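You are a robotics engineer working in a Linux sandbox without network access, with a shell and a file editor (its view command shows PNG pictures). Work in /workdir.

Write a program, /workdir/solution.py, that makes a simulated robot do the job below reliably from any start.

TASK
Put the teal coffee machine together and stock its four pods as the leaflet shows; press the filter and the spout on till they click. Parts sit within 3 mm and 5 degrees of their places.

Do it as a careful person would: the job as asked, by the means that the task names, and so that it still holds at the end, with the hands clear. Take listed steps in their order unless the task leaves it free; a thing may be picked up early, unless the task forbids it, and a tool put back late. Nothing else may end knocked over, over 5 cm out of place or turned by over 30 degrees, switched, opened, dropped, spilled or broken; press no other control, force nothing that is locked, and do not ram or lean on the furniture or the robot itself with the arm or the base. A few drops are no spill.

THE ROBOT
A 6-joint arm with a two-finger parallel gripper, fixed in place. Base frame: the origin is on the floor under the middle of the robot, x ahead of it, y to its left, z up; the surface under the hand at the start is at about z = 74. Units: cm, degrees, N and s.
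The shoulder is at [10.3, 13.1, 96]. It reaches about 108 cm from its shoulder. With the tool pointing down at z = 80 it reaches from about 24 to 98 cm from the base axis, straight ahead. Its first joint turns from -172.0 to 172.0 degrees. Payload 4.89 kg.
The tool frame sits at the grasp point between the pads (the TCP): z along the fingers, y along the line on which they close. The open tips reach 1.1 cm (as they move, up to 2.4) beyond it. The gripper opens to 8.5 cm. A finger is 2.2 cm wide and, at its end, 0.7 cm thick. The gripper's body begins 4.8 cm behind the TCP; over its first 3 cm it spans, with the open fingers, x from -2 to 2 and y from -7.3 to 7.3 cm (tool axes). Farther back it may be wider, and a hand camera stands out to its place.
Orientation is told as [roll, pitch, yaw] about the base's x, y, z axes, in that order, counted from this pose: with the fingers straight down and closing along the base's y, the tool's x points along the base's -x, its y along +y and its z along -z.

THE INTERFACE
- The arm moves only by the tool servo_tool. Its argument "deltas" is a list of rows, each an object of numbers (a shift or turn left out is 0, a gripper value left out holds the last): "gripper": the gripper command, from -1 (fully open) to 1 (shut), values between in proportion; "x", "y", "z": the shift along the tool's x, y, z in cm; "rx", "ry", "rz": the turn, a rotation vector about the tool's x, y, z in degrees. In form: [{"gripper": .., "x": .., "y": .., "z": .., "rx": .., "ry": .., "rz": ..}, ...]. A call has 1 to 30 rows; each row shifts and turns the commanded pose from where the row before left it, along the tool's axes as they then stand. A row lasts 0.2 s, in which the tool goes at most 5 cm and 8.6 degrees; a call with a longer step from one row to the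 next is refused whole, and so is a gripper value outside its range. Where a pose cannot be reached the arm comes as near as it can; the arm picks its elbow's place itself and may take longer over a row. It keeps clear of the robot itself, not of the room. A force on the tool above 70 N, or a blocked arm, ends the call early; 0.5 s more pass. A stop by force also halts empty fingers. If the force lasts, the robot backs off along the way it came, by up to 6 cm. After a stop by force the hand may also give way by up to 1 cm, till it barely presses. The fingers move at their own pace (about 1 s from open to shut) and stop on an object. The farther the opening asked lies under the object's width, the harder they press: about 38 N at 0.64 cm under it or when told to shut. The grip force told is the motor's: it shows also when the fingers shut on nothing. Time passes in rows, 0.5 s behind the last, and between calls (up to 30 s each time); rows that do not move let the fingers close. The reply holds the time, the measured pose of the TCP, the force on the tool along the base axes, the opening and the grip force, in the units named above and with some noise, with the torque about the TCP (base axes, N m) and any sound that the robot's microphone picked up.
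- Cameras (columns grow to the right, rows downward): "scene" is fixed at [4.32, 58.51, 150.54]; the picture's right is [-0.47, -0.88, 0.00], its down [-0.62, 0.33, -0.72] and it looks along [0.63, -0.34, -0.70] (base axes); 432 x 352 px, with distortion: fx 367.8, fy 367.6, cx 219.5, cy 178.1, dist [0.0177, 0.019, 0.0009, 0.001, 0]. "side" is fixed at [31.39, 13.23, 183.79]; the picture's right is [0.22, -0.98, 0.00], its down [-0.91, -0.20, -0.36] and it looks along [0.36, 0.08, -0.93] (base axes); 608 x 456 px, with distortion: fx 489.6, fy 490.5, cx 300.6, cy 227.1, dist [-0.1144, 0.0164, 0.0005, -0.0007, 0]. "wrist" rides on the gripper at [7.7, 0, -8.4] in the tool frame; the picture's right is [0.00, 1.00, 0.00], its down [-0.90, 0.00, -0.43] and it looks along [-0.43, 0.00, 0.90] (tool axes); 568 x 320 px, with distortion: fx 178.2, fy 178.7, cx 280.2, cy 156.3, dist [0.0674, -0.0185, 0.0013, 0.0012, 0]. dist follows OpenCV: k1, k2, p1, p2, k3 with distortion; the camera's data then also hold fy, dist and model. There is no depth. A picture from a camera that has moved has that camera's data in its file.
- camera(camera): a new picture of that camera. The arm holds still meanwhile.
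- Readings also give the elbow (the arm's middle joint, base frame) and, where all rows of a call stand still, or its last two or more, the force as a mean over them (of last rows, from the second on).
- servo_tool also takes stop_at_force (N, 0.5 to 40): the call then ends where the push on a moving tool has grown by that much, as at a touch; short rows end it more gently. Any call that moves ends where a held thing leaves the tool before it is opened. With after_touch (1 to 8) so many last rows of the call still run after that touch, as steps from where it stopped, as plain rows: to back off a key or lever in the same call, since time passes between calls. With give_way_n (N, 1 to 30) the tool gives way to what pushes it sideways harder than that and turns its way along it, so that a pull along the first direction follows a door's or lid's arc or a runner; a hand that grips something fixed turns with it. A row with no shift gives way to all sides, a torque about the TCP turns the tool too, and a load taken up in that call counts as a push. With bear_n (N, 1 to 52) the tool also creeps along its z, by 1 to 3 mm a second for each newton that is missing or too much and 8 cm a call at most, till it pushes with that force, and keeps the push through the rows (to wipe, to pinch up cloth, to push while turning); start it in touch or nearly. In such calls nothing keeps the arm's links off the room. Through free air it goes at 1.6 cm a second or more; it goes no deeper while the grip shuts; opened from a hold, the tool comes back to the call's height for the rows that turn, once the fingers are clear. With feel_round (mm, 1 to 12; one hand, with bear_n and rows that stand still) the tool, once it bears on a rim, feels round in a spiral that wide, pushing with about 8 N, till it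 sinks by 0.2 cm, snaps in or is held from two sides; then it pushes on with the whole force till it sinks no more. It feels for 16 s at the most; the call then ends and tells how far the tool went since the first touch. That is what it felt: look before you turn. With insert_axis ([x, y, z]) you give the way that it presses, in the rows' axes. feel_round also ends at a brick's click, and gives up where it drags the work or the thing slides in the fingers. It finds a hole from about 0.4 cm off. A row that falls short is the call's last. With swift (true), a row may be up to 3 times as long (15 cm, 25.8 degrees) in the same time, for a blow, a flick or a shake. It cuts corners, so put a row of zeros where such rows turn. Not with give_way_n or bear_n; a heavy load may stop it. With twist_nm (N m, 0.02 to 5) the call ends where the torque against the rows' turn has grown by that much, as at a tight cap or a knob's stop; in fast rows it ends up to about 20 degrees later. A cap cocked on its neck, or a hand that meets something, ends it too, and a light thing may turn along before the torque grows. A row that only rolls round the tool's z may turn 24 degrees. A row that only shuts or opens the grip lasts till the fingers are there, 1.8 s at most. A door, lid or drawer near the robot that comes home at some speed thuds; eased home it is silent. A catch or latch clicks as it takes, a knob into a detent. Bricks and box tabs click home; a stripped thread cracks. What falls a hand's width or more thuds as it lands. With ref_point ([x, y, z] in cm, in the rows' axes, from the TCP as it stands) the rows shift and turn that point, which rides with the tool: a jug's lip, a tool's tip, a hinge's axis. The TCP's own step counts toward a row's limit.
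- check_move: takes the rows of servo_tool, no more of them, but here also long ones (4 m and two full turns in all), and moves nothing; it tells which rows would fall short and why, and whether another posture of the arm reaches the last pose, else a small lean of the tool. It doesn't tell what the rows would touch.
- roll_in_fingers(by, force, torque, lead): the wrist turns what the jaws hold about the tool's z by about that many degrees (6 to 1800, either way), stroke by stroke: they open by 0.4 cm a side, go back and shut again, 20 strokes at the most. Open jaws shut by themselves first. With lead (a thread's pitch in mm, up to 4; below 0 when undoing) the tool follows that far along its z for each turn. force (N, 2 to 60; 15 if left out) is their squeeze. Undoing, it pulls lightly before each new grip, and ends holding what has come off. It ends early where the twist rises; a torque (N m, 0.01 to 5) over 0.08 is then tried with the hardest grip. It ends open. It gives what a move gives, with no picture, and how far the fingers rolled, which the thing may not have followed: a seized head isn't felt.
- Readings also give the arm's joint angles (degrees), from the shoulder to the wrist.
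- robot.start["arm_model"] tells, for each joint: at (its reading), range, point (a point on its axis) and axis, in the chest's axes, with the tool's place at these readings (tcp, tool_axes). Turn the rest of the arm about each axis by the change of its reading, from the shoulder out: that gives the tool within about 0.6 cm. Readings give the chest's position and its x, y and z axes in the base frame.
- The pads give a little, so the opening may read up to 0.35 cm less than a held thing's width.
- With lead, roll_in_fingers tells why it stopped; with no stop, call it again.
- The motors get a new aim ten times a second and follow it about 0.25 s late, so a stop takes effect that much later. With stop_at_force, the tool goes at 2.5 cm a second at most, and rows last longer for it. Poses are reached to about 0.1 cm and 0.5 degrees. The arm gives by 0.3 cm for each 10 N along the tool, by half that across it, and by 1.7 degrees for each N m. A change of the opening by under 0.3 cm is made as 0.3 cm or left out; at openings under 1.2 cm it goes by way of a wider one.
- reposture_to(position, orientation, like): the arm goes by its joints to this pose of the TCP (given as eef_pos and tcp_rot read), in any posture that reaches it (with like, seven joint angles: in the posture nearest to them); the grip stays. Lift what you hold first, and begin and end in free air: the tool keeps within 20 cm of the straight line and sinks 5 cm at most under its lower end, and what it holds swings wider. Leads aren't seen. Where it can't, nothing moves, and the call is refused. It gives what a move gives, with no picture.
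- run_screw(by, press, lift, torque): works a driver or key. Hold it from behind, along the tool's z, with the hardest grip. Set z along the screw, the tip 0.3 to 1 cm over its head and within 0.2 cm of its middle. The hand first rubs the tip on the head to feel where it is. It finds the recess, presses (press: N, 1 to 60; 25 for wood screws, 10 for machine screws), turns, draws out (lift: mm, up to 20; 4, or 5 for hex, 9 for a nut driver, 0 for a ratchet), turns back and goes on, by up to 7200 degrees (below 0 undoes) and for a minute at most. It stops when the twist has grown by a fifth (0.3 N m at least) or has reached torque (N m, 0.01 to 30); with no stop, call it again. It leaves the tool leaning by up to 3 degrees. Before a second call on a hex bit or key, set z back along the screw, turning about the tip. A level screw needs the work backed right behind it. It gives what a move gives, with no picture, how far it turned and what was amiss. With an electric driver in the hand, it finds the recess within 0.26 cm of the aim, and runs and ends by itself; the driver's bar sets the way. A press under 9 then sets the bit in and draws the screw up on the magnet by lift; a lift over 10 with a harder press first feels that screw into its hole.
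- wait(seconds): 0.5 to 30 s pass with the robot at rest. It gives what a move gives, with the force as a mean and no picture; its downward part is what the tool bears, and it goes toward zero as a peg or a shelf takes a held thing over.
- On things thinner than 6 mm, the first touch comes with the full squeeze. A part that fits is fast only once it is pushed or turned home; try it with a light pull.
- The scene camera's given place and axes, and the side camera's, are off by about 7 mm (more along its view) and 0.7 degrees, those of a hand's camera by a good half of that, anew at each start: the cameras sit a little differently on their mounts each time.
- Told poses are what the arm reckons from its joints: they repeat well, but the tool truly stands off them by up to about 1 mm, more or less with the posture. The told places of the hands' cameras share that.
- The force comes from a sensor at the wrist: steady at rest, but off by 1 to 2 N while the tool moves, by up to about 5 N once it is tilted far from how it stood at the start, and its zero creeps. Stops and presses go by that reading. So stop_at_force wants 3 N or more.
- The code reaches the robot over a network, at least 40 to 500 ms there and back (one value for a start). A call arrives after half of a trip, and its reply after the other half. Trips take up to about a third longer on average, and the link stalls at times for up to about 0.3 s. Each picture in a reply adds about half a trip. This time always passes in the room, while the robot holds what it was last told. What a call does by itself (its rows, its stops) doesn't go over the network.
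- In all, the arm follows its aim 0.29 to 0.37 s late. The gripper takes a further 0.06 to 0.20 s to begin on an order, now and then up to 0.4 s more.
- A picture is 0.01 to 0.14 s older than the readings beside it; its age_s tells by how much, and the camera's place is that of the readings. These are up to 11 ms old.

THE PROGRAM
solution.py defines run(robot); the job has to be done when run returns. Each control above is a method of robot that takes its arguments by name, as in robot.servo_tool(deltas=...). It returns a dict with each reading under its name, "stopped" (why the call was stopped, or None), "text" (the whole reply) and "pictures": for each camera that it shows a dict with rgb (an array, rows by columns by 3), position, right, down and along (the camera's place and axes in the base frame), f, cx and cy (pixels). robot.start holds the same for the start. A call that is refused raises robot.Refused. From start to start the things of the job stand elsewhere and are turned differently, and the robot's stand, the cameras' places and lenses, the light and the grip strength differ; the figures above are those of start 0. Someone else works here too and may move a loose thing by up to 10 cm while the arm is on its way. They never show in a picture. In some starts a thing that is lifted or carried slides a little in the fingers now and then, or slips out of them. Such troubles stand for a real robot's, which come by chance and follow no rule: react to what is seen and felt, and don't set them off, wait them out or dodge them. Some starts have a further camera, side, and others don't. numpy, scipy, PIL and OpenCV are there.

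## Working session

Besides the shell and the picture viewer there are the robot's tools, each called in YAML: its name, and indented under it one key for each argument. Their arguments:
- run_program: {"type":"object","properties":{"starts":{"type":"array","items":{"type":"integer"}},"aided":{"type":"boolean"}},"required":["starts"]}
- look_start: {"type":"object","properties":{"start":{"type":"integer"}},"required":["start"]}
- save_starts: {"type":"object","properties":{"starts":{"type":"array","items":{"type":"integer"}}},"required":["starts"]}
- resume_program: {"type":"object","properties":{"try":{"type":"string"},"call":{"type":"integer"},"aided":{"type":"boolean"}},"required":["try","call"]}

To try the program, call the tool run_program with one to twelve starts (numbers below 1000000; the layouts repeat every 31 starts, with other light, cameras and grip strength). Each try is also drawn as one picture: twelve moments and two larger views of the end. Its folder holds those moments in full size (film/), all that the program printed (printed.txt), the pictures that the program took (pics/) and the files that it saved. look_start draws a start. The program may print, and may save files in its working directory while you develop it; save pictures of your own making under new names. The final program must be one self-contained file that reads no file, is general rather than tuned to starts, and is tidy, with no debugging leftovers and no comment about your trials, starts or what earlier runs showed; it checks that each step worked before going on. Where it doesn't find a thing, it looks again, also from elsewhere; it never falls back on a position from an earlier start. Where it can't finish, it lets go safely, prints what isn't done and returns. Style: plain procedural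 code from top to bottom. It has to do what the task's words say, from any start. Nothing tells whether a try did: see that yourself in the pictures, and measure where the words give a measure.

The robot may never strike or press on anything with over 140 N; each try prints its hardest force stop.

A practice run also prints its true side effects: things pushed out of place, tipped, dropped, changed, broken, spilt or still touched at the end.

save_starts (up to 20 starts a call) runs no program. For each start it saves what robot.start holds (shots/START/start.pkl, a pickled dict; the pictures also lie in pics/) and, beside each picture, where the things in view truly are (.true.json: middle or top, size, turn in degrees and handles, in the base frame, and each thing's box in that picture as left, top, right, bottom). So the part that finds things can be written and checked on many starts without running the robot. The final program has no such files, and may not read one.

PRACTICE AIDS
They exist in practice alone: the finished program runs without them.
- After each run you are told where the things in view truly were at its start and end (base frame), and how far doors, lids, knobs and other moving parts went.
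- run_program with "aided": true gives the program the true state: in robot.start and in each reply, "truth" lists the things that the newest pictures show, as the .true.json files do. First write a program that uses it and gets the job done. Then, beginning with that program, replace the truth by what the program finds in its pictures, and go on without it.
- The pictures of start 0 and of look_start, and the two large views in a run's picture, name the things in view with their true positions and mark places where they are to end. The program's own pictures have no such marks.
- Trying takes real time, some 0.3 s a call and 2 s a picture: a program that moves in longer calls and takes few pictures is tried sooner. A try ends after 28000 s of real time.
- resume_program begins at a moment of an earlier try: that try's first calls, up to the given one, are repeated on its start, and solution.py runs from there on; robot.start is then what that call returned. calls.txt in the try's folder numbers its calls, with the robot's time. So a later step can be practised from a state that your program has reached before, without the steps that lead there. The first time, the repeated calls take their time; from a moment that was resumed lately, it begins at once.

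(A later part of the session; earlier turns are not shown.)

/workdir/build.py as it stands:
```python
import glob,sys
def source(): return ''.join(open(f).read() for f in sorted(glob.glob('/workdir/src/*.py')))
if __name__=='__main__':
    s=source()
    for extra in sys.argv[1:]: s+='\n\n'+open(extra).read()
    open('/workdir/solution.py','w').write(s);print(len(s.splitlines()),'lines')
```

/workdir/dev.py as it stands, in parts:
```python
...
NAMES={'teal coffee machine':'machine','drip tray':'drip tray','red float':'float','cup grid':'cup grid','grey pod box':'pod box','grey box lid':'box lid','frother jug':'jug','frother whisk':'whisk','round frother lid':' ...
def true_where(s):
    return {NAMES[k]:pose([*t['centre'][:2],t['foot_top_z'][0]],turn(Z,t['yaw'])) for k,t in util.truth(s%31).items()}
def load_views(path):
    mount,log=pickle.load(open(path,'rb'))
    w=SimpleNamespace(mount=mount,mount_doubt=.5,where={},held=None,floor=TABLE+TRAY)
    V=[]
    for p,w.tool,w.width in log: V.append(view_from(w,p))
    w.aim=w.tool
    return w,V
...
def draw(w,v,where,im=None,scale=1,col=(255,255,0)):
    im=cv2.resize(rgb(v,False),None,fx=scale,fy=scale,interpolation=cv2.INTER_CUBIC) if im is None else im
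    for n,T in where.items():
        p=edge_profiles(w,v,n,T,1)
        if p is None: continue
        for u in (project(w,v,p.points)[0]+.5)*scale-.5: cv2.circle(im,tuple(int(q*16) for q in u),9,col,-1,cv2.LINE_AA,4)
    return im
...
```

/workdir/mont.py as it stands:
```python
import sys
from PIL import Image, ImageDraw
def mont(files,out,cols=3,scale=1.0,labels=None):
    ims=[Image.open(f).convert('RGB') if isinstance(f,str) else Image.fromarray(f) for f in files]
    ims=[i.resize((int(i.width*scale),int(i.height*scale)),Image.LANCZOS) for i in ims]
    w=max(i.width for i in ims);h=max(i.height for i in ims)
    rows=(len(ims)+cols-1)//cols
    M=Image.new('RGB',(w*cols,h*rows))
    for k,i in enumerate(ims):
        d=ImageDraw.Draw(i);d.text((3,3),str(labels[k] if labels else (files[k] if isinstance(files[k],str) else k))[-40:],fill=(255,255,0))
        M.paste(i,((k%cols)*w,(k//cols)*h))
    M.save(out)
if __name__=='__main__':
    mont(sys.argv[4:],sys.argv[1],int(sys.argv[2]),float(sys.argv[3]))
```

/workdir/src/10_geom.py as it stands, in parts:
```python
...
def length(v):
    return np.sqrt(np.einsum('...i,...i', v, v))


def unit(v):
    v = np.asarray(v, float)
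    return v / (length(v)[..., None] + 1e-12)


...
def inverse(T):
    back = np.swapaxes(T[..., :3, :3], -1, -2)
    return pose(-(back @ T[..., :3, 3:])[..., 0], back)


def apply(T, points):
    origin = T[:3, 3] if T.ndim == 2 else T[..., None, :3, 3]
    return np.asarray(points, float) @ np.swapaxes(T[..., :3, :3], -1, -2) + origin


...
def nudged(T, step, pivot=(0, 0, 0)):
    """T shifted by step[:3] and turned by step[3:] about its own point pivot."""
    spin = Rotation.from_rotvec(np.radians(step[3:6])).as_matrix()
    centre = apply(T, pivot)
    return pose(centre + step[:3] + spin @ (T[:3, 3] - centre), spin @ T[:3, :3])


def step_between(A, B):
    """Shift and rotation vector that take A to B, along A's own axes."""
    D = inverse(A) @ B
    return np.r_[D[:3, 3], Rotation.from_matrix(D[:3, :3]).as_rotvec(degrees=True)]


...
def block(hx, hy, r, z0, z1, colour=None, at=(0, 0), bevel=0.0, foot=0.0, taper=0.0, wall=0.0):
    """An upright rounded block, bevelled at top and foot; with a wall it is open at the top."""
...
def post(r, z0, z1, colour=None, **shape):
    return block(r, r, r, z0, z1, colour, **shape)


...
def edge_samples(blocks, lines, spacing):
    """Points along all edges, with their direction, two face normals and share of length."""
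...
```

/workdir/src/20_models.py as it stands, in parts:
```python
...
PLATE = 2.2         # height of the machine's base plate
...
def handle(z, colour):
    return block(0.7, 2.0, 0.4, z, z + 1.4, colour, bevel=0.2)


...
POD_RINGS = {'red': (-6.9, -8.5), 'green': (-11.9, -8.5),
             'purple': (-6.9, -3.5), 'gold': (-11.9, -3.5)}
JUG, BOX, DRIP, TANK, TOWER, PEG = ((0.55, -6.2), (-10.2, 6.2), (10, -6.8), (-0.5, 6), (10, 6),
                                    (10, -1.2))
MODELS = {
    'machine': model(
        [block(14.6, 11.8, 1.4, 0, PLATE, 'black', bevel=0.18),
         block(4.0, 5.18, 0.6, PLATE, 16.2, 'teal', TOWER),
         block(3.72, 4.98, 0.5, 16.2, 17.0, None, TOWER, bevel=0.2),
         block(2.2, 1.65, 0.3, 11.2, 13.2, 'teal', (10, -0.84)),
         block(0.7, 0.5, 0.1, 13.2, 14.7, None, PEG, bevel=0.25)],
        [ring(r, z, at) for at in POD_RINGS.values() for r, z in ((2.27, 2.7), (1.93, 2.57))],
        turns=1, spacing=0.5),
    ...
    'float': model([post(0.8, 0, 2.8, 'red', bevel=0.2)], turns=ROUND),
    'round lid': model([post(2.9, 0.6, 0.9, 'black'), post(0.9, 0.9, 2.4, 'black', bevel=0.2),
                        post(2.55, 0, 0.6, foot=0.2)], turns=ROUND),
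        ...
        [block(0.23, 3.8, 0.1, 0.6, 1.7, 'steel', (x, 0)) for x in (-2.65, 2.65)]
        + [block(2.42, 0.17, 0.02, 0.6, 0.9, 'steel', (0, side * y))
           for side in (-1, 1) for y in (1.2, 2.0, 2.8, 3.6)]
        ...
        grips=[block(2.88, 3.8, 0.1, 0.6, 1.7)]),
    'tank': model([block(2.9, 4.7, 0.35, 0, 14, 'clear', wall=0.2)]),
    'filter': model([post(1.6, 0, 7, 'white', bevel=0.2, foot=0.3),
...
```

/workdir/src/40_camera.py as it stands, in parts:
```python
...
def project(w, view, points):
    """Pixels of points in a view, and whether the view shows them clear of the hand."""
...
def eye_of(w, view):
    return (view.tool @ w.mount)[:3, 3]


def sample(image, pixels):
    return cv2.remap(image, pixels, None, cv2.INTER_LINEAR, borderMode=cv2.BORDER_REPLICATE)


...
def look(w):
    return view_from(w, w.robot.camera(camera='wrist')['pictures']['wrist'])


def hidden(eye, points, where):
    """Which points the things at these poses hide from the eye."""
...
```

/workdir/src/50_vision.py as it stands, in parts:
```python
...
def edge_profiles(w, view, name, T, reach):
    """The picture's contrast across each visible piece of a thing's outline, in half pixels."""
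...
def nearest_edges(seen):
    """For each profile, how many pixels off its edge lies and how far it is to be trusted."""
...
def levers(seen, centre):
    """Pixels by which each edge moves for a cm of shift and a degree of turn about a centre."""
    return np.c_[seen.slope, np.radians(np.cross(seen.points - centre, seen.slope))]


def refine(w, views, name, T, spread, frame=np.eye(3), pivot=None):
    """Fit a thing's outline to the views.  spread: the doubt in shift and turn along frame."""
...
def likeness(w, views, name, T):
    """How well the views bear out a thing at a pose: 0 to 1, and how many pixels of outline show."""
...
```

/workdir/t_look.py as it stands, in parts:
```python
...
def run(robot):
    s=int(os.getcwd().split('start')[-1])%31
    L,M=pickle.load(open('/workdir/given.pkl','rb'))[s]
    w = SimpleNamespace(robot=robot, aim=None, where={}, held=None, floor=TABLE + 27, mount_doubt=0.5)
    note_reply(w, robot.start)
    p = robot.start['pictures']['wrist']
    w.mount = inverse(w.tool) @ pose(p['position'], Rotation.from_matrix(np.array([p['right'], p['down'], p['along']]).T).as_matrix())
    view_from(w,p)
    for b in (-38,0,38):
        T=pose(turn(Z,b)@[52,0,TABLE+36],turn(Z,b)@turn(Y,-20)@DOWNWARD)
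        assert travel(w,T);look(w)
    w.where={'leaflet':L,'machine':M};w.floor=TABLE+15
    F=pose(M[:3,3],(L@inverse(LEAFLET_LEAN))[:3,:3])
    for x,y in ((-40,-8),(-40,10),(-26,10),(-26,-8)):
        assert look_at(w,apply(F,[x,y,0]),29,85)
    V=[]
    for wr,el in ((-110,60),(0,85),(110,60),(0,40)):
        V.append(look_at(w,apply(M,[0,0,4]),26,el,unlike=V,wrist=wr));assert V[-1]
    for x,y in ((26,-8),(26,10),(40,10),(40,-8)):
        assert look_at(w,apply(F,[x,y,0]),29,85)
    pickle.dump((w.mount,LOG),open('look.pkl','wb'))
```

View /workdir/v/a.png

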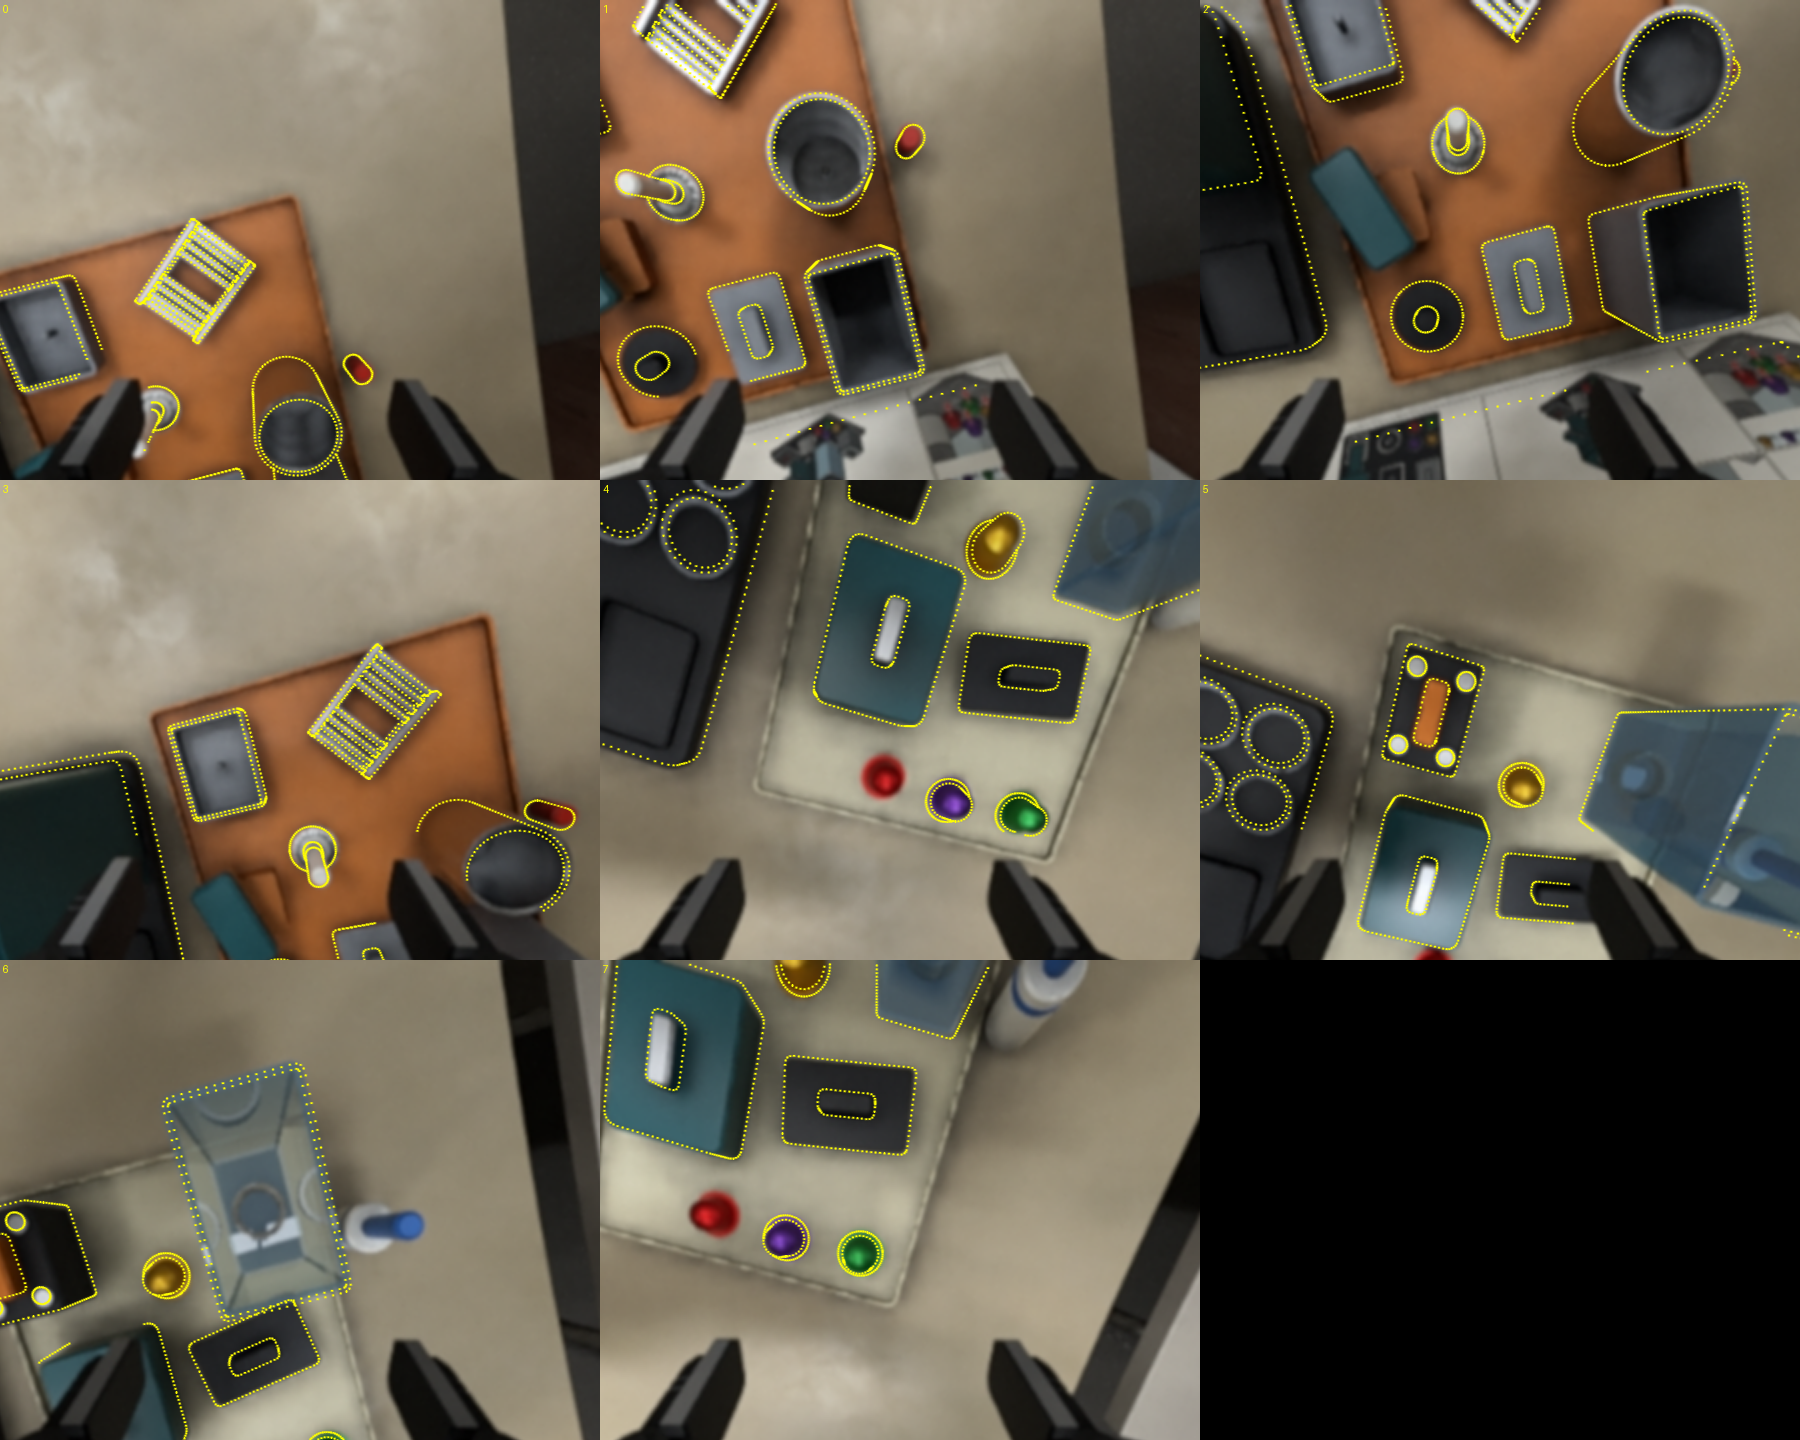

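```bash
cd /workdir && cat > src/55_find.py <<'E'


def calibrate(w, views, names):
    """Fit the camera's seat on the hand, so that all views agree on where the things are."""
    scale = np.r_[0.4, 0.4, 0.8, 0.5, 0.5, 0.5, np.tile([1, 1, 0.3, 0.3, 0.3, 3], len(names))]
    total = np.zeros(len(scale))
    for first in (True, False, False, False):
        normal, pull = np.eye(len(scale)), -total
        for k, name in enumerate(names, 1):
            T = w.where[name]
            for view in views:
                own = T
                if first and name == 'machine':
                    own = refine(w, [view], name, T, [0.5, 0.5, 0.4, 0.7, 0.7, 1])
                seen = edge_profiles(w, view, name, own, 3)
                if seen:
                    offset, trust = nearest_edges(seen)
                    offset += (seen.slope * (seen.points - apply(T @ inverse(own), seen.points))).sum(1)
                    camera = view.tool @ w.mount
                    effect = np.zeros((len(offset), len(scale)))
                    effect[:, :6] = -levers(seen, camera[:3, 3]) @ np.kron(np.eye(2), camera[:3, :3])
                    effect[:, 6 * k:6 * k + 6] = levers(seen, T[:3, 3])
                    weighted = 0.25 * (effect * scale).T * trust
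                    normal, pull = normal + weighted @ effect * scale, pull + weighted @ offset
        step = np.linalg.solve(normal, pull)
        total = total + step
        steps = (scale * step).reshape(-1, 6)
        w.mount = w.mount @ nudged(np.eye(4), steps[0])
        w.where.update({name: nudged(w.where[name], step) for name, step in zip(names, steps[1:])})
E
cat > e6.py <<'E'
exec(open('/workdir/dev.py').read())
np.set_printoptions(suppress=True,linewidth=200)
cal=pickle.load(open('cal12.pkl','rb'));out={}
for s in range(12):
    w,V=load_views(f'runs/009_start{s}/look.pkl');t=time.time();m00=w.mount
    w.mount,w.where=cal[s];tw=true_where(s);m0=w.mount
    w.where.update({n:T for n,T in tw.items() if n!='machine'})
    calibrate(w,V[4:],list(tw))
    es=np.array([np.r_[w.where[n][:3,3]-T[:3,3]] for n,T in tw.items()])
    print(s,step_between(m0,w.mount).round(2),np.median(es,0).round(2),np.std(es[1:],0).round(2),round(time.time()-t,1))
    if s in (0,1):
      for v in V[4:]:
        T=w.where['machine'];print('    ',(refine(w,[v],'machine',T,[.3,.3,.01,.01,.01,.01])[:3,3]-T[:3,3]).round(2),np.round(likeness(w,[v],'machine',T),2))
    out[s]=(w.mount,{n:w.where[n] for n in ('machine','leaflet')})
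pickle.dump(out,open('cal12b.pkl','wb'))
E
python3 e6.py
```

```text
0 [ 0.19  0.13  0.06  0.36 -0.45  0.62] [ 0.02  0.01 -0.1 ] [0.06 0.03 0.06] 1.0
     [ 0.33 -0.28  0.  ] [  0.56 350.31]
     [ 0.23 -0.29  0.  ] [  0.45 522.67]
     [ 0.03  0.   -0.  ] [   0.61 1586.88]
     [ 0.04 -0.07 -0.  ] [  0.63 692.69]
     [-0.01 -0.01 -0.  ] [   0.73 1706.61]
     [-0.04  0.01  0.  ] [   0.66 1584.57]
     [ 0.01 -0.01  0.  ] [   0.65 1856.61]
     [ 0.22  0.3  -0.  ] [   0.51 1313.17]
     [-0.01  0.04 -0.  ] [  0.69 870.08]
     [-0.02  0.   -0.  ] [   0.71 1260.4 ]
     [-0.03  0.   -0.  ] [  0.76 732.28]
     [ 0.03  0.04 -0.  ] [  0.78 417.48]
1 [ 0.07 -0.04  0.2   0.2  -0.12  0.13] [ 0.01  0.11 -0.15] [0.06 0.04 0.09] 0.9
     [-0.    0.17  0.  ] [  0.58 366.86]
     [-0.5   0.23 -0.  ] [  0.44 473.51]
     [ 0.04 -0.01 -0.  ] [  0.52 832.18]
     [ 0.01 -0.02 -0.  ] [   0.81 1121.26]
     [-0.01 -0.   -0.  ] [   0.78 1681.53]
     [-0.03 -0.01 -0.  ] [   0.75 1851.82]
     [ 0.  0. -0.] [   0.68 1396.3 ]
     [ 0.08 -0.02 -0.  ] [   0.72 1379.09]
     [-0.04  0.01 -0.  ] [  0.71 550.68]
     [-0.14  0.23  0.  ] [  0.45 309.84]
     [0. 0. 0.] [0. 0.]
     [-0.25  0.37  0.  ] [ 0.19 80.02]
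2 [-0.12 -0.03  0.14  0.09  0.26  0.05] [ 0.05 -0.16 -0.07] [0.06 0.06 0.12] 0.9
3 [-0.03 -0.13  0.06 -0.12  0.14 -0.34] [-0.04  0.02 -0.02] [0.05 0.04 0.06] 0.9
4 [-0.05 -0.01  0.02 -0.01  0.18 -0.31] [-0.   -0.01 -0.03] [0.06 0.04 0.09] 0.8
5 [ 0.01  0.02  0.05  0.05 -0.02  0.13] [-0.1  -0.02 -0.09] [0.04 0.03 0.07] 0.9
6 [ 0.03  0.08  0.02  0.18 -0.08  0.22] [-0.03 -0.03 -0.06] [0.04 0.04 0.05] 0.8
7 [ 0.23  0.05  0.08  0.18 -0.51  0.42] [-0.06 -0.02 -0.05] [0.03 0.03 0.09] 0.8
8 [ 0.01  0.01  0.    0.02 -0.02  0.13] [-0.01 -0.01 -0.05] [0.04 0.05 0.04] 0.8
9 [ 0.   -0.07  0.07 -0.03  0.01 -0.05] [ 0.   -0.02 -0.01] [0.04 0.04 0.09] 0.8
10 [-0.15  0.07  0.04  0.19  0.29  0.06] [ 0.01  0.   -0.03] [0.03 0.04 0.06] 0.8
11 [ 0.08  0.09  0.06  0.25 -0.2   0.36] [ 0.   -0.04 -0.02] [0.04 0.04 0.08] 0.8
```

```bash
cd /workdir && cat > e7.py <<'E'
exec(open('/workdir/dev.py').read())
cal=pickle.load(open('cal12b.pkl','rb'))
ims=[]
for s,k in ((0,5),(0,11),(1,5),(1,11)):
    w,V=load_views(f'runs/009_start{s}/look.pkl');w.mount,w.where=cal[s]
    v=V[k];im=cv2.resize((255*(v.image.clip(0,255)/255)**.55).astype(np.uint8),None,fx=3,fy=3,interpolation=cv2.INTER_CUBIC)
    im=draw(w,v,{'machine':w.where['machine']},im,3,(255,0,0))
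    c=project(w,v,apply(w.where['machine'],[[3,0,5]]))[0][0]*3
    x=int(np.clip(c[0]-450,0,1704-900));ims.append(im[:720,x:x+900])
mont(ims,'v/a.png',2)
E
python3 e7.py
```

```text
(no output)
```

View /workdir/v/a.png

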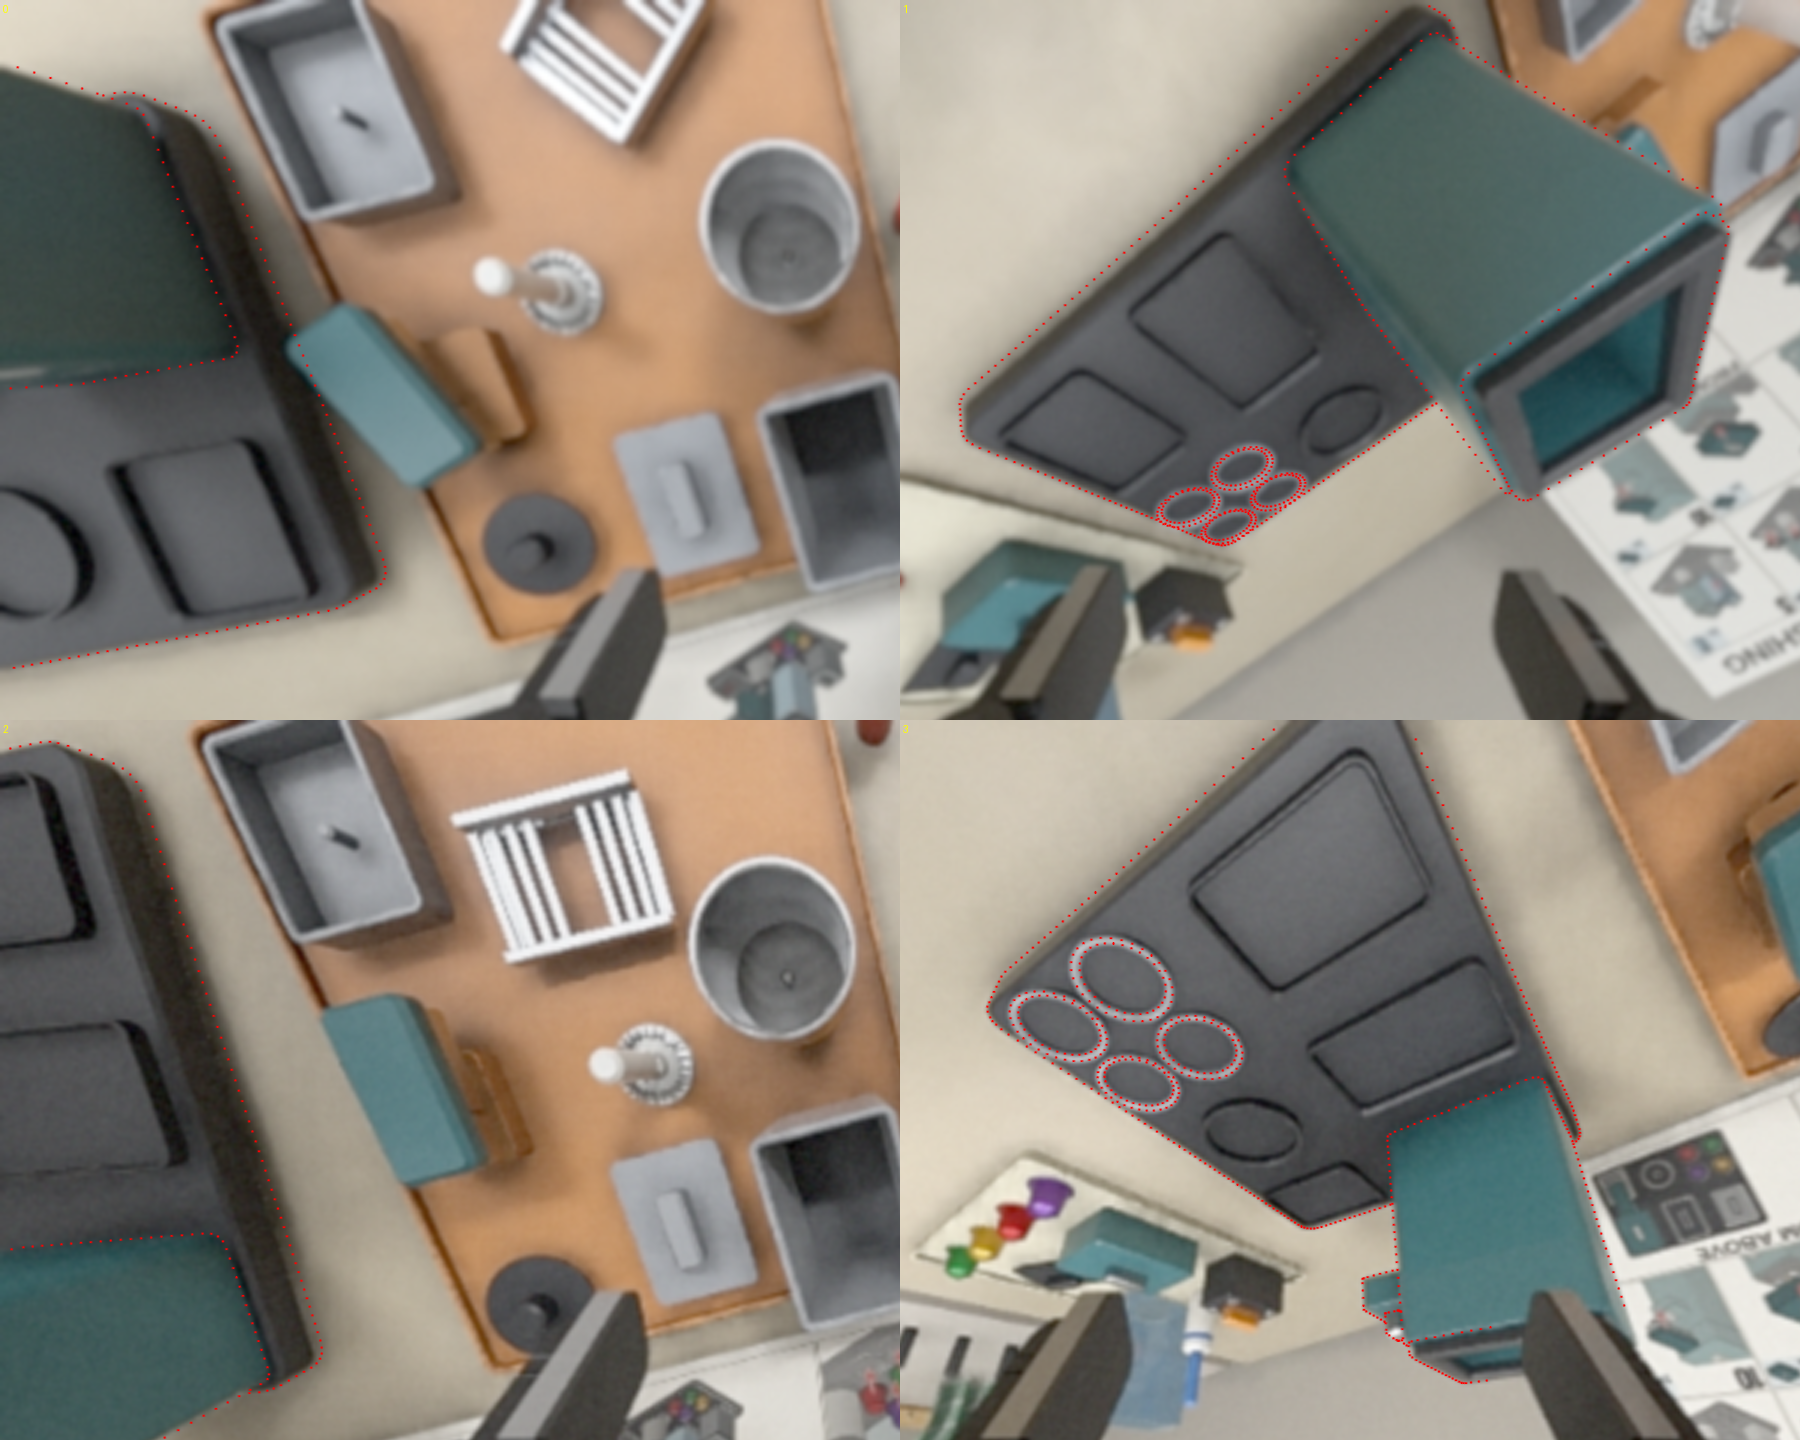

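```bash
cd /workdir && cat > shapefit.py <<'E'
exec(open('/workdir/dev.py').read())
from scipy.spatial import cKDTree
np.set_printoptions(suppress=True,linewidth=220,precision=2)
cal=pickle.load(open('cal12b.pkl','rb'))
names=sys.argv[1].split(',') if len(sys.argv)>1 else None
# basis per block: ex0 ey0 z0 ex1 ey1 z1 sx sy round
BAS={};off={};N=0
def basis(n):
    m=MODELS[n];sp={'machine':.5}.get(n,.35);B=[];k=0;nb=len(m.blocks)
    tot=len(m.edges.at);out=np.zeros((tot,3,9*(nb+2)))
    for i,b in enumerate(m.blocks):
        c=len(edge_samples([b],[],sp).at);p=m.edges.at[k:k+c]-b.centre
        t=np.clip((p[:,2]/b.half[2]+1)/2,0,1);t=np.where(b.half[2]>.4,np.clip((t-.2)/.6,0,1),t)
        inner=b.half[:2]-b.rounding
        d=unit((np.abs(p[:,:2])-inner).clip(0))*np.sign(p[:,:2]);rnd=inner.max()<.01
        ex=d*[1,0] if rnd else np.sign(p[:,:2])*[1,0]; ey=d*[0,1] if rnd else np.sign(p[:,:2])*[0,1]
        if rnd: ex,ey=d,0*d
        o=out[k:k+c,:,9*i:9*i+9]
        o[:,:2,0]=ex*(1-t[:,None]);o[:,:2,1]=ey*(1-t[:,None]);o[:,2,2]=1-t
        o[:,:2,3]=ex*t[:,None];o[:,:2,4]=ey*t[:,None];o[:,2,5]=t
        if n=='machine' and i: o[:,0,6]=1;o[:,1,7]=1
        if not rnd: o[:,:2,8]=(d-np.sign(p[:,:2]))*(np.abs(d).min(1)>.05)[:,None]
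        k+=c
    p=m.edges.at[k:];o=out[k:,:,9*nb:]
    if n=='machine':
        cs=np.array(list(POD_RINGS.values()));j=length(p[:,None,:2]-cs).argmin(1);d=p[:,:2]-cs[j];big=length(d)>2.1
        o[big,:2,0]=unit(d[big]);o[big,2,2]=1;o[~big,:2,3]=unit(d[~big]);o[~big,2,5]=1;o[:,0,6]=1;o[:,1,7]=1
    elif len(p):
        if n=='jug': o[:,:2,3]=unit(p[:,:2])
        else: o[:,0,3]=np.sign(p[:,0]);o[:,1,4]=np.sign(p[:,1])
        o[:,2,5]=1
    return out[:,:,:9*(nb+1)]
ALL=list(NAMES.values())
for n in ALL: BAS[n]=basis(n);off[n]=N;N+=BAS[n].shape[2]
trees={n:cKDTree(MODELS[n].edges.at) for n in ALL};AT={n:MODELS[n].edges.at.copy() for n in ALL}
data=[]
for s in range(12):
    w,V=load_views(f'runs/009_start{s}/look.pkl');w.mount,w.where=cal[s];tw=true_where(s)
    if s==3: tw['machine']=w.where['machine']
    tw['machine'][2,3]=74;w.where.update(tw)
    if s==7: del w.where['float']
    del w.where['leaflet']
    data.append((w,V[4:],dict(w.where)))
shape=np.zeros(N)
for it in range(6):
    H=np.eye(N)/.15**2;g=-shape/.15**2;back=[];cnt=0;ss=0
    for w,V,tw in data:
        ns=list(w.where);M=6+3*len(ns)
        A=np.diag(np.r_[np.full(6,1.),np.tile([1/.06**2,1/.06**2,1/.5**2],len(ns))]);a=np.zeros(M);C=np.zeros((M,N))
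        for k,n in enumerate(ns):
            T=w.where[n];a[6+3*k:8+3*k]=(tw[n]-T)[:2,3]/.06**2
            for v in V:
                seen=edge_profiles(w,v,n,T,4)
                if not seen: continue
                o,tr=nearest_edges(seen)
                if it<3: tr=tr*(1+(o/.8)**2)/(1+(o/2)**2)
                cam=v.tool@w.mount;idx=cKDTree(MODELS[n].edges.at).query(apply(inverse(T),seen.points))[1]
                J=np.zeros((len(o),M));J[:,:6]=-levers(seen,cam[:3,3])@np.kron(np.eye(2),cam[:3,:3]);J[:,6+3*k:9+3*k]=levers(seen,T[:3,3])[:,[0,1,5]]
                K=np.einsum('ij,ijk->ik',seen.slope@T[:3,:3],BAS[n][idx]);sl=slice(off[n],off[n]+K.shape[1]);tr=tr*.1
                A+=J.T*tr@J;a+=J.T*tr@o;C[:,sl]+=J.T*tr@K;H[sl,sl]+=K.T*tr@K;g[sl]+=K.T*tr@o;ss+=tr@o**2;cnt+=tr.sum()
        Ai=np.linalg.inv(A);H-=C.T@Ai@C;g-=C.T@Ai@a;back.append((Ai,a,C,ns))
    d=np.linalg.solve(H,g);shape+=d
    for (w,V,tw),(Ai,a,C,ns) in zip(data,back):
        x=Ai@(a-C@d);w.mount=w.mount@nudged(np.eye(4),x[:6])
        for k,n in enumerate(ns): e=x[6+3*k:9+3*k];w.where[n]=nudged(w.where[n],np.r_[e[:2],0,0,0,e[2]])
    for n in ALL: MODELS[n].edges.at=AT[n]+BAS[n]@shape[off[n]:off[n]+BAS[n].shape[2]]
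    print(it,cnt.round(),np.sqrt(ss/cnt).round(3))
sd=np.sqrt(np.diag(np.linalg.inv(H)))
print('ex0 ey0 z0 | ex1 ey1 z1 | sx sy round')
for n in names or ALL:
    x=shape[off[n]:off[n]+BAS[n].shape[2]].reshape(-1,9);e=sd[off[n]:off[n]+BAS[n].shape[2]].reshape(-1,9)
    for i,(r,q) in enumerate(zip(x,e)):
        if q.min()<.1: print(f'{n:10s} {i}',' '.join('   . ' if b>.1 else f'{a:+.2f}' for a,b in zip(r,q)))
pickle.dump({s:(d[0].mount,{'machine':d[0].where['machine'],'leaflet':pickle.load(open('given.pkl','rb'))[s][0]}) for s,d in enumerate(data)},open('cal12c.pkl','wb'))
E
time python3 shapefit.py
```

```text
0 23368.0 0.797
1 17367.0 0.608
2 20514.0 0.6
3 15486.0 0.423
4 18047.0 0.422
5 16826.0 0.394
ex0 ey0 z0 | ex1 ey1 z1 | sx sy round
machine    0 -0.35 -0.43 -0.73 -0.04 -0.02 -0.03    .     .  -0.05
machine    1 -0.02 +0.02 -0.02 -0.03 -0.01 -0.03 +0.02 +0.02 +0.17
machine    2 -0.20 +0.15 +0.13 +0.01 -0.12 +0.01 -0.03 +0.06 +0.07
machine    3 -0.03 -0.01 +0.00 -0.00 -0.00 -0.03 +0.01 +0.01 +0.02
machine    4 -0.02 -0.02 +0.02 -0.10 -0.10 +0.07 +0.01 -0.00    . 
machine    5 +0.04    .  -0.03 +0.01    .  +0.00 +0.04 -0.01    . 
drip tray  0    .     .  +0.02 +0.04 +0.01 -0.07    .     .  +0.14
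drip tray  1    .     .     .  +0.08 +0.06 -0.30    .     .     . 
float      0 -0.02    .     .  -0.03    .  -0.01    .     .     . 
cup grid   0 -0.09 +0.00 -0.00 -0.01 -0.05    .     .     .     . 
cup grid   1 -0.07    .  -0.13 -0.03    .     .     .     .     . 
cup grid   2    .  +0.03 +0.21    .  +0.04 -0.06    .     .     . 
cup grid   3    .  +0.03 +0.22    .  +0.04 -0.04    .     .     . 
cup grid   4    .  -0.00 -0.00    .  -0.01 +0.01    .     .     . 
cup grid   5    .  -0.02 +0.15 +0.03 +0.03 +0.02    .     .     . 
cup grid   6    .  +0.03 +0.22    .  +0.04 -0.03    .     .     . 
cup grid   7    .  +0.03 +0.21    .  +0.04 -0.03    .     .     . 
cup grid   8    .  +0.01 +0.19 +0.03 -0.00 +0.05    .     .     . 
cup grid   9    .  +0.04 +0.18 +0.04 +0.08 -0.04    .     .     . 
cup grid   10    .  -0.02    .  -0.02    .     .     .     .     . 
cup grid   11 -0.08    .  +0.01 -0.05    .     .     .     .     . 
pod box    0 +0.01 -0.02 +0.08 +0.01 +0.00 -0.08    .     .  +0.06
pod box    1    .     .     .  -0.09 -0.09 -0.06    .     .     . 
box lid    0 -0.04 -0.01 +0.19 -0.02 -0.01 -0.01    .     .  +0.07
box lid    1 -0.04 -0.04 -0.02 -0.14 -0.14 +0.11    .     .  -0.06
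jug        0 -0.02    .  +0.04 -0.02    .  -0.02    .     .     . 
jug        1    .     .     .  +0.02    .  -0.10    .     .     . 
whisk      0 -0.01    .  +0.02 +0.04    .  -0.03    .     .     . 
whisk      1 -0.03    .  -0.03 -0.08    .     .     .     .     . 
whisk      2 -0.03    .  -0.01 -0.01    .  +0.01    .     .     . 
round lid  0 -0.03    .  -0.08 -0.01    .     .     .     .     . 
round lid  1 -0.02    .  +0.02 -0.13    .  +0.20    .     .     . 
round lid  2 +0.08    .  +0.05    .     .     .     .     .     . 
tank       0 -0.00 -0.03 +0.03 -0.01 -0.02 -0.04    .     .  +0.14
tank       1    .     .     .  +0.10 +0.08 +0.05    .     .     . 
tank lid   0 -0.06 -0.04 -0.14 -0.01 -0.00 -0.10    .     .     . 
tank lid   1 -0.01 -0.01 +0.03    .  -0.15 +0.02    .     .     . 
tank lid   2 +0.07    .     .     .     .     .     .     .     . 
brew unit  0    .     .     .  -0.01 -0.02 -0.02    .     .  +0.03
brew unit  1 +0.01 +0.02    .  +0.01 -0.01 +0.02    .     .  -0.06
brew unit  2    .     .     .  +0.00 +0.00 -0.05    .     .     . 
hood       0 -0.02    .  +0.06 +0.00 -0.03 +0.02    .     .  +0.01
hood       1 +0.00 -0.02 +0.03 -0.15 -0.14 +0.13    .     .  +0.01
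gold pod   0 +0.01    .  +0.06 -0.02    .     .     .     .     . 
gold pod   1 -0.03    .     .  -0.02    .     .     .     .     . 
purple pod 0 -0.00    .  +0.06    .     .     .     .     .     . 
purple pod 1    .     .     .  -0.02    .     .     .     .     . 
green pod  0 +0.01    .  +0.03 -0.01    .     .     .     .     . 
green pod  1 -0.03    .     .  -0.02    .     .     .     .     . 
real	0m16.003s
user	0m29.744s
sys	0m0.659s
```

```bash
cd /workdir && python3 - <<'E'
s=open('shapefit.py').read()
s=s.replace("shape=np.zeros(N)\n","""shape=np.zeros(N)
def unhidden(w,view,name,T,points):
    pixels,shown=project(w,view,points)
    if len(points):
        idx=cKDTree(MODELS[name].edges.at).query(apply(inverse(T),points))[1]
        shown[shown]=~hidden(eye_of(w,view),apply(T,AT[name][idx])[shown],{**w.where,name:T})
    return pixels,shown
""").replace("range(6):","range(8):")
open('shapefit.py','w').write(s)
E
time python3 shapefit.py
```

```text
0 23368.0 0.797
1 24969.0 0.622
2 25299.0 0.584
3 21488.0 0.422
4 21793.0 0.409
5 22127.0 0.394
6 22304.0 0.386
7 22384.0 0.382
ex0 ey0 z0 | ex1 ey1 z1 | sx sy round
machine    0 -0.05 -0.04 +0.44 -0.02 -0.01 -0.04    .     .  -0.03
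machine    1 -0.03 +0.02 -0.02 -0.02 +0.01 -0.04 -0.01 +0.01 +0.24
machine    2 -0.16 -0.16 +0.02 -0.01 -0.10 +0.02 -0.04 +0.02 -0.03
machine    3 -0.04 +0.00 +0.03 -0.01 +0.00 -0.03 -0.01 +0.00 +0.03
machine    4 -0.03 -0.03 +0.02 -0.13 -0.12 +0.10 -0.01 -0.01 -0.11
machine    5 +0.04    .  -0.03 +0.01    .  -0.00 +0.01 -0.01    . 
drip tray  0 -0.06 -0.07 +0.01 +0.05 +0.01 -0.09    .     .  +0.08
drip tray  1    .     .     .  +0.09 +0.06 -0.31    .     .     . 
float      0 -0.04    .  +0.01 -0.03    .  -0.01    .     .     . 
cup grid   0 -0.15 +0.02 +0.40 -0.01 -0.05 -0.07    .     .     . 
cup grid   1 -0.15 -0.01 -0.13 -0.03 -0.05 -0.05    .     .     . 
cup grid   2    .  +0.03 +0.21 +0.08 +0.04 -0.07    .     .     . 
cup grid   3    .  +0.03 +0.22 +0.07 +0.04 -0.04    .     .     . 
cup grid   4    .  +0.02 +0.18 +0.09 -0.01 +0.01    .     .     . 
cup grid   5    .  -0.02 +0.15 +0.04 +0.04 +0.01    .     .     . 
cup grid   6    .  +0.03 +0.22 +0.08 +0.04 -0.04    .     .     . 
cup grid   7    .  +0.04 +0.22 +0.09 +0.04 -0.04    .     .     . 
cup grid   8    .  +0.01 +0.20 +0.07 -0.01 +0.06    .     .     . 
cup grid   9    .  +0.05 +0.22 +0.04 +0.07 -0.04    .     .     . 
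cup grid   10 -0.29 +0.01 +0.19 -0.01    .     .     .     .     . 
cup grid   11 -0.29    .  -0.08 -0.02    .     .     .     .     . 
pod box    0 +0.01 -0.02 +0.08 +0.03 +0.01 -0.43    .     .  +0.08
pod box    1    .     .     .  -0.09 -0.09 -0.06    .     .     . 
box lid    0 -0.04 -0.00 +0.20 -0.02 -0.01 -0.01    .     .  +0.09
box lid    1 -0.05 -0.03 -0.02 -0.14 -0.15 +0.12    .     .  -0.08
box lid    2 -0.07 -0.02 +0.35    .     .     .     .     .     . 
jug        0 -0.03    .  +0.04 -0.01    .  -0.02    .     .     . 
jug        1    .     .     .  +0.02    .  -0.10    .     .     . 
whisk      0 -0.01    .  +0.48 +0.03    .  -0.08    .     .     . 
whisk      1 -0.04    .  -0.04 -0.08    .     .     .     .     . 
whisk      2 -0.02    .  -0.13 -0.02    .  +0.01    .     .     . 
round lid  0 -0.03    .  -0.07 -0.01    .  -0.08    .     .     . 
round lid  1 -0.02    .  +0.02 -0.14    .  +0.20    .     .     . 
round lid  2    .     .  +0.01    .     .     .     .     .     . 
tank       0 -0.00 -0.03 +0.03 -0.01 -0.02 -0.04    .     .  +0.14
tank       1    .     .     .  +0.14 +0.08 +0.03    .     .     . 
tank lid   0 -0.04 -0.03 -0.10 -0.02 -0.02 -0.06    .     .  +0.07
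tank lid   1 -0.01 -0.00 +0.03 -0.20 -0.19 +0.15    .     .  -0.00
tank lid   2    .     .  +0.09    .     .     .     .     .     . 
brew unit  0 -0.05 -0.06 +0.20 -0.02 -0.03 -0.02    .     .  -0.01
brew unit  1 -0.01 +0.01 -0.05 +0.01 -0.01 +0.02    .     .  -0.06
brew unit  2    .     .     .  +0.00 +0.00 -0.06    .     .     . 
hood       0 -0.03 -0.05 +0.05 +0.00 -0.03 +0.02    .     .  +0.01
hood       1 -0.19 -0.02 -0.10 -0.16 -0.16 +0.14    .     .  -0.09
gold pod   0 +0.01    .  +0.06 -0.04    .  -0.06    .     .     . 
gold pod   1 -0.03    .  -0.09 -0.01    .  -0.11    .     .     . 
purple pod 0 +0.00    .  +0.07 -0.03    .  -0.07    .     .     . 
purple pod 1 -0.06    .  -0.22 -0.00    .  -0.12    .     .     . 
green pod  0 +0.01    .  +0.03 -0.01    .  -0.08    .     .     . 
green pod  1 -0.02    .  -0.21 -0.00    .  -0.13    .     .     . 
real	0m32.477s
user	0m52.648s
sys	0m0.645s
```

```bash
cd /workdir && python3 - <<'E'
s=open('src/20_models.py').read()
s=s.replace("block(0.7, 2.0, 0.4, z, z + 1.4, colour, bevel=0.2)","block(0.68, 1.98, 0.35, z, z + 1.5, colour, bevel=0.32)")
s=s.replace("""        [block(14.6, 11.8, 1.4, 0, PLATE, 'black', bevel=0.18),
         block(4.0, 5.18, 0.6, PLATE, 16.2, 'teal', TOWER),
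         block(3.72, 4.98, 0.5, 16.2, 17.0, None, TOWER, bevel=0.2),""","""        [block(14.58, 11.78, 1.4, 0.42, PLATE, 'black', bevel=0.18), block(9, 7, 1, 0, 0.42),
         block(3.98, 5.19, 0.82, PLATE, 16.2, 'teal', TOWER),
         block(3.68, 4.88, 0.5, 16.2, 17.0, None, TOWER, bevel=0.18),""")
s=s.replace("block(0.7, 0.5, 0.1, 13.2, 14.7, None, PEG, bevel=0.25)","block(0.68, 0.48, 0.1, 13.2, 14.8, None, PEG, bevel=0.35)")
s=s.replace("((2.27, 2.7), (1.93, 2.57))","((2.3, 2.68), (1.94, 2.57))")
s=s.replace("post(0.9, 0.9, 2.4, 'black', bevel=0.2)","post(0.89, 0.9, 2.55, 'black', bevel=0.32)")
s=s.replace("block(2.42, 0.17, 0.02, 0.6, 0.9, 'steel'","block(2.42, 0.2, 0.02, 0.75, 0.88, 'steel'")
s=s.replace("block(2.9, 4.7, 0.35, 0, 14, 'clear', wall=0.2)","block(2.9, 4.7, 0.5, 0, 14, 'clear', wall=0.15)")
open('src/20_models.py','w').write(s)
E
cat > e8.py <<'E'
exec(open('/workdir/dev.py').read())
cal=pickle.load(open('cal12c.pkl','rb'))
ims=[]
for n in ('pod box','drip tray','whisk','cup grid'):
  c=[]
  for s in (1,2,4,6,9,10):
    w,V=load_views(f'runs/009_start{s}/look.pkl');w.mount,w.where=cal[s];tw=true_where(s)
    for v in V[4:12]:
        p=apply(tw[n],MODELS[n].corners);u,sh=project(w,v,p)
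        d=eye_of(w,v)-p.mean(0)
        if sh.all() and d[2]/length(d)<.8:
            size=np.ptp(u,axis=0).max()*.6+4;m=(u.min(0)+u.max(0))/2;k=150/size
            A=np.array([[k,0,150-k*m[0]],[0,k,150-k*m[1]]],float)
            c.append((size,cv2.warpAffine((255*(v.image.clip(0,255)/255)**.7).astype(np.uint8),A,(300,300),flags=cv2.INTER_CUBIC)))
  c.sort(key=lambda a:-a[0]);ims+=[i for _,i in c[:5]]
mont(ims,'v/a.png',5)
E
python3 e8.py
```

```text
(no output)
```

View /workdir/v/a.png

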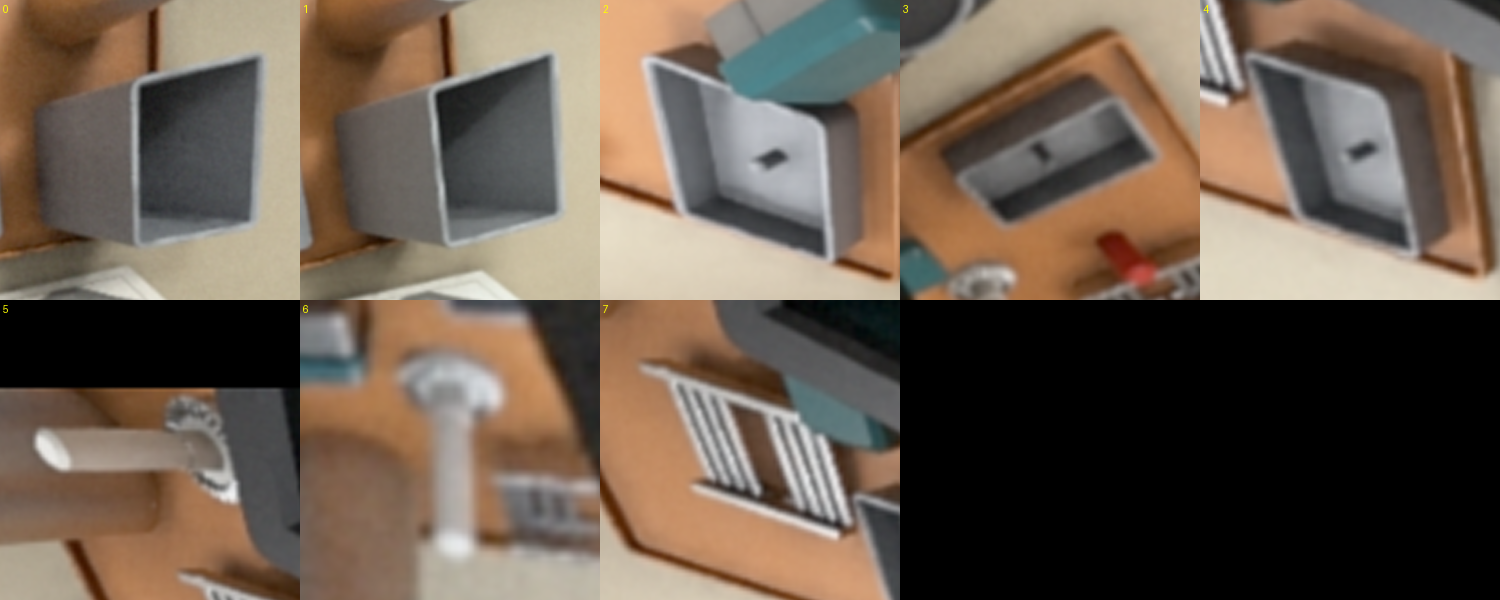

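```bash
cd /workdir && cat > e9.py <<'E'
exec(open('/workdir/dev.py').read())
cal=pickle.load(open('cal12c.pkl','rb'))
ims=[]
xs=np.arange(-23,23,.1);ys=np.arange(17,-17,-.1)
G=np.stack(np.broadcast_arrays(xs[None],ys[:,None],0.),-1)
for s in range(12):
    w,V=load_views(f'runs/009_start{s}/look.pkl');w.mount,w.where=cal[s]
    L=w.where['leaflet'];L=refine(w,V[1:],'leaflet',L,[.5,.5,.3,.5,.5,1])
    P=apply(L,G);I=[];Wt=[]
    for v in V[1:]:
        u,sh=project(w,v,P);d=eye_of(w,v)-P;I.append(sample(v.image,u));Wt.append(sh*((d@L[:3,2]).clip(0)/length(d)**3)**4)
    Wt=np.array(Wt);Wt/=Wt.sum(0)+1e-40
    ims.append((np.array(I)*Wt[...,None]).sum(0).clip(0,255).astype(np.uint8))
mont(ims,'v/a.png',4)
E
python3 e9.py
```

```text
(no output)
```

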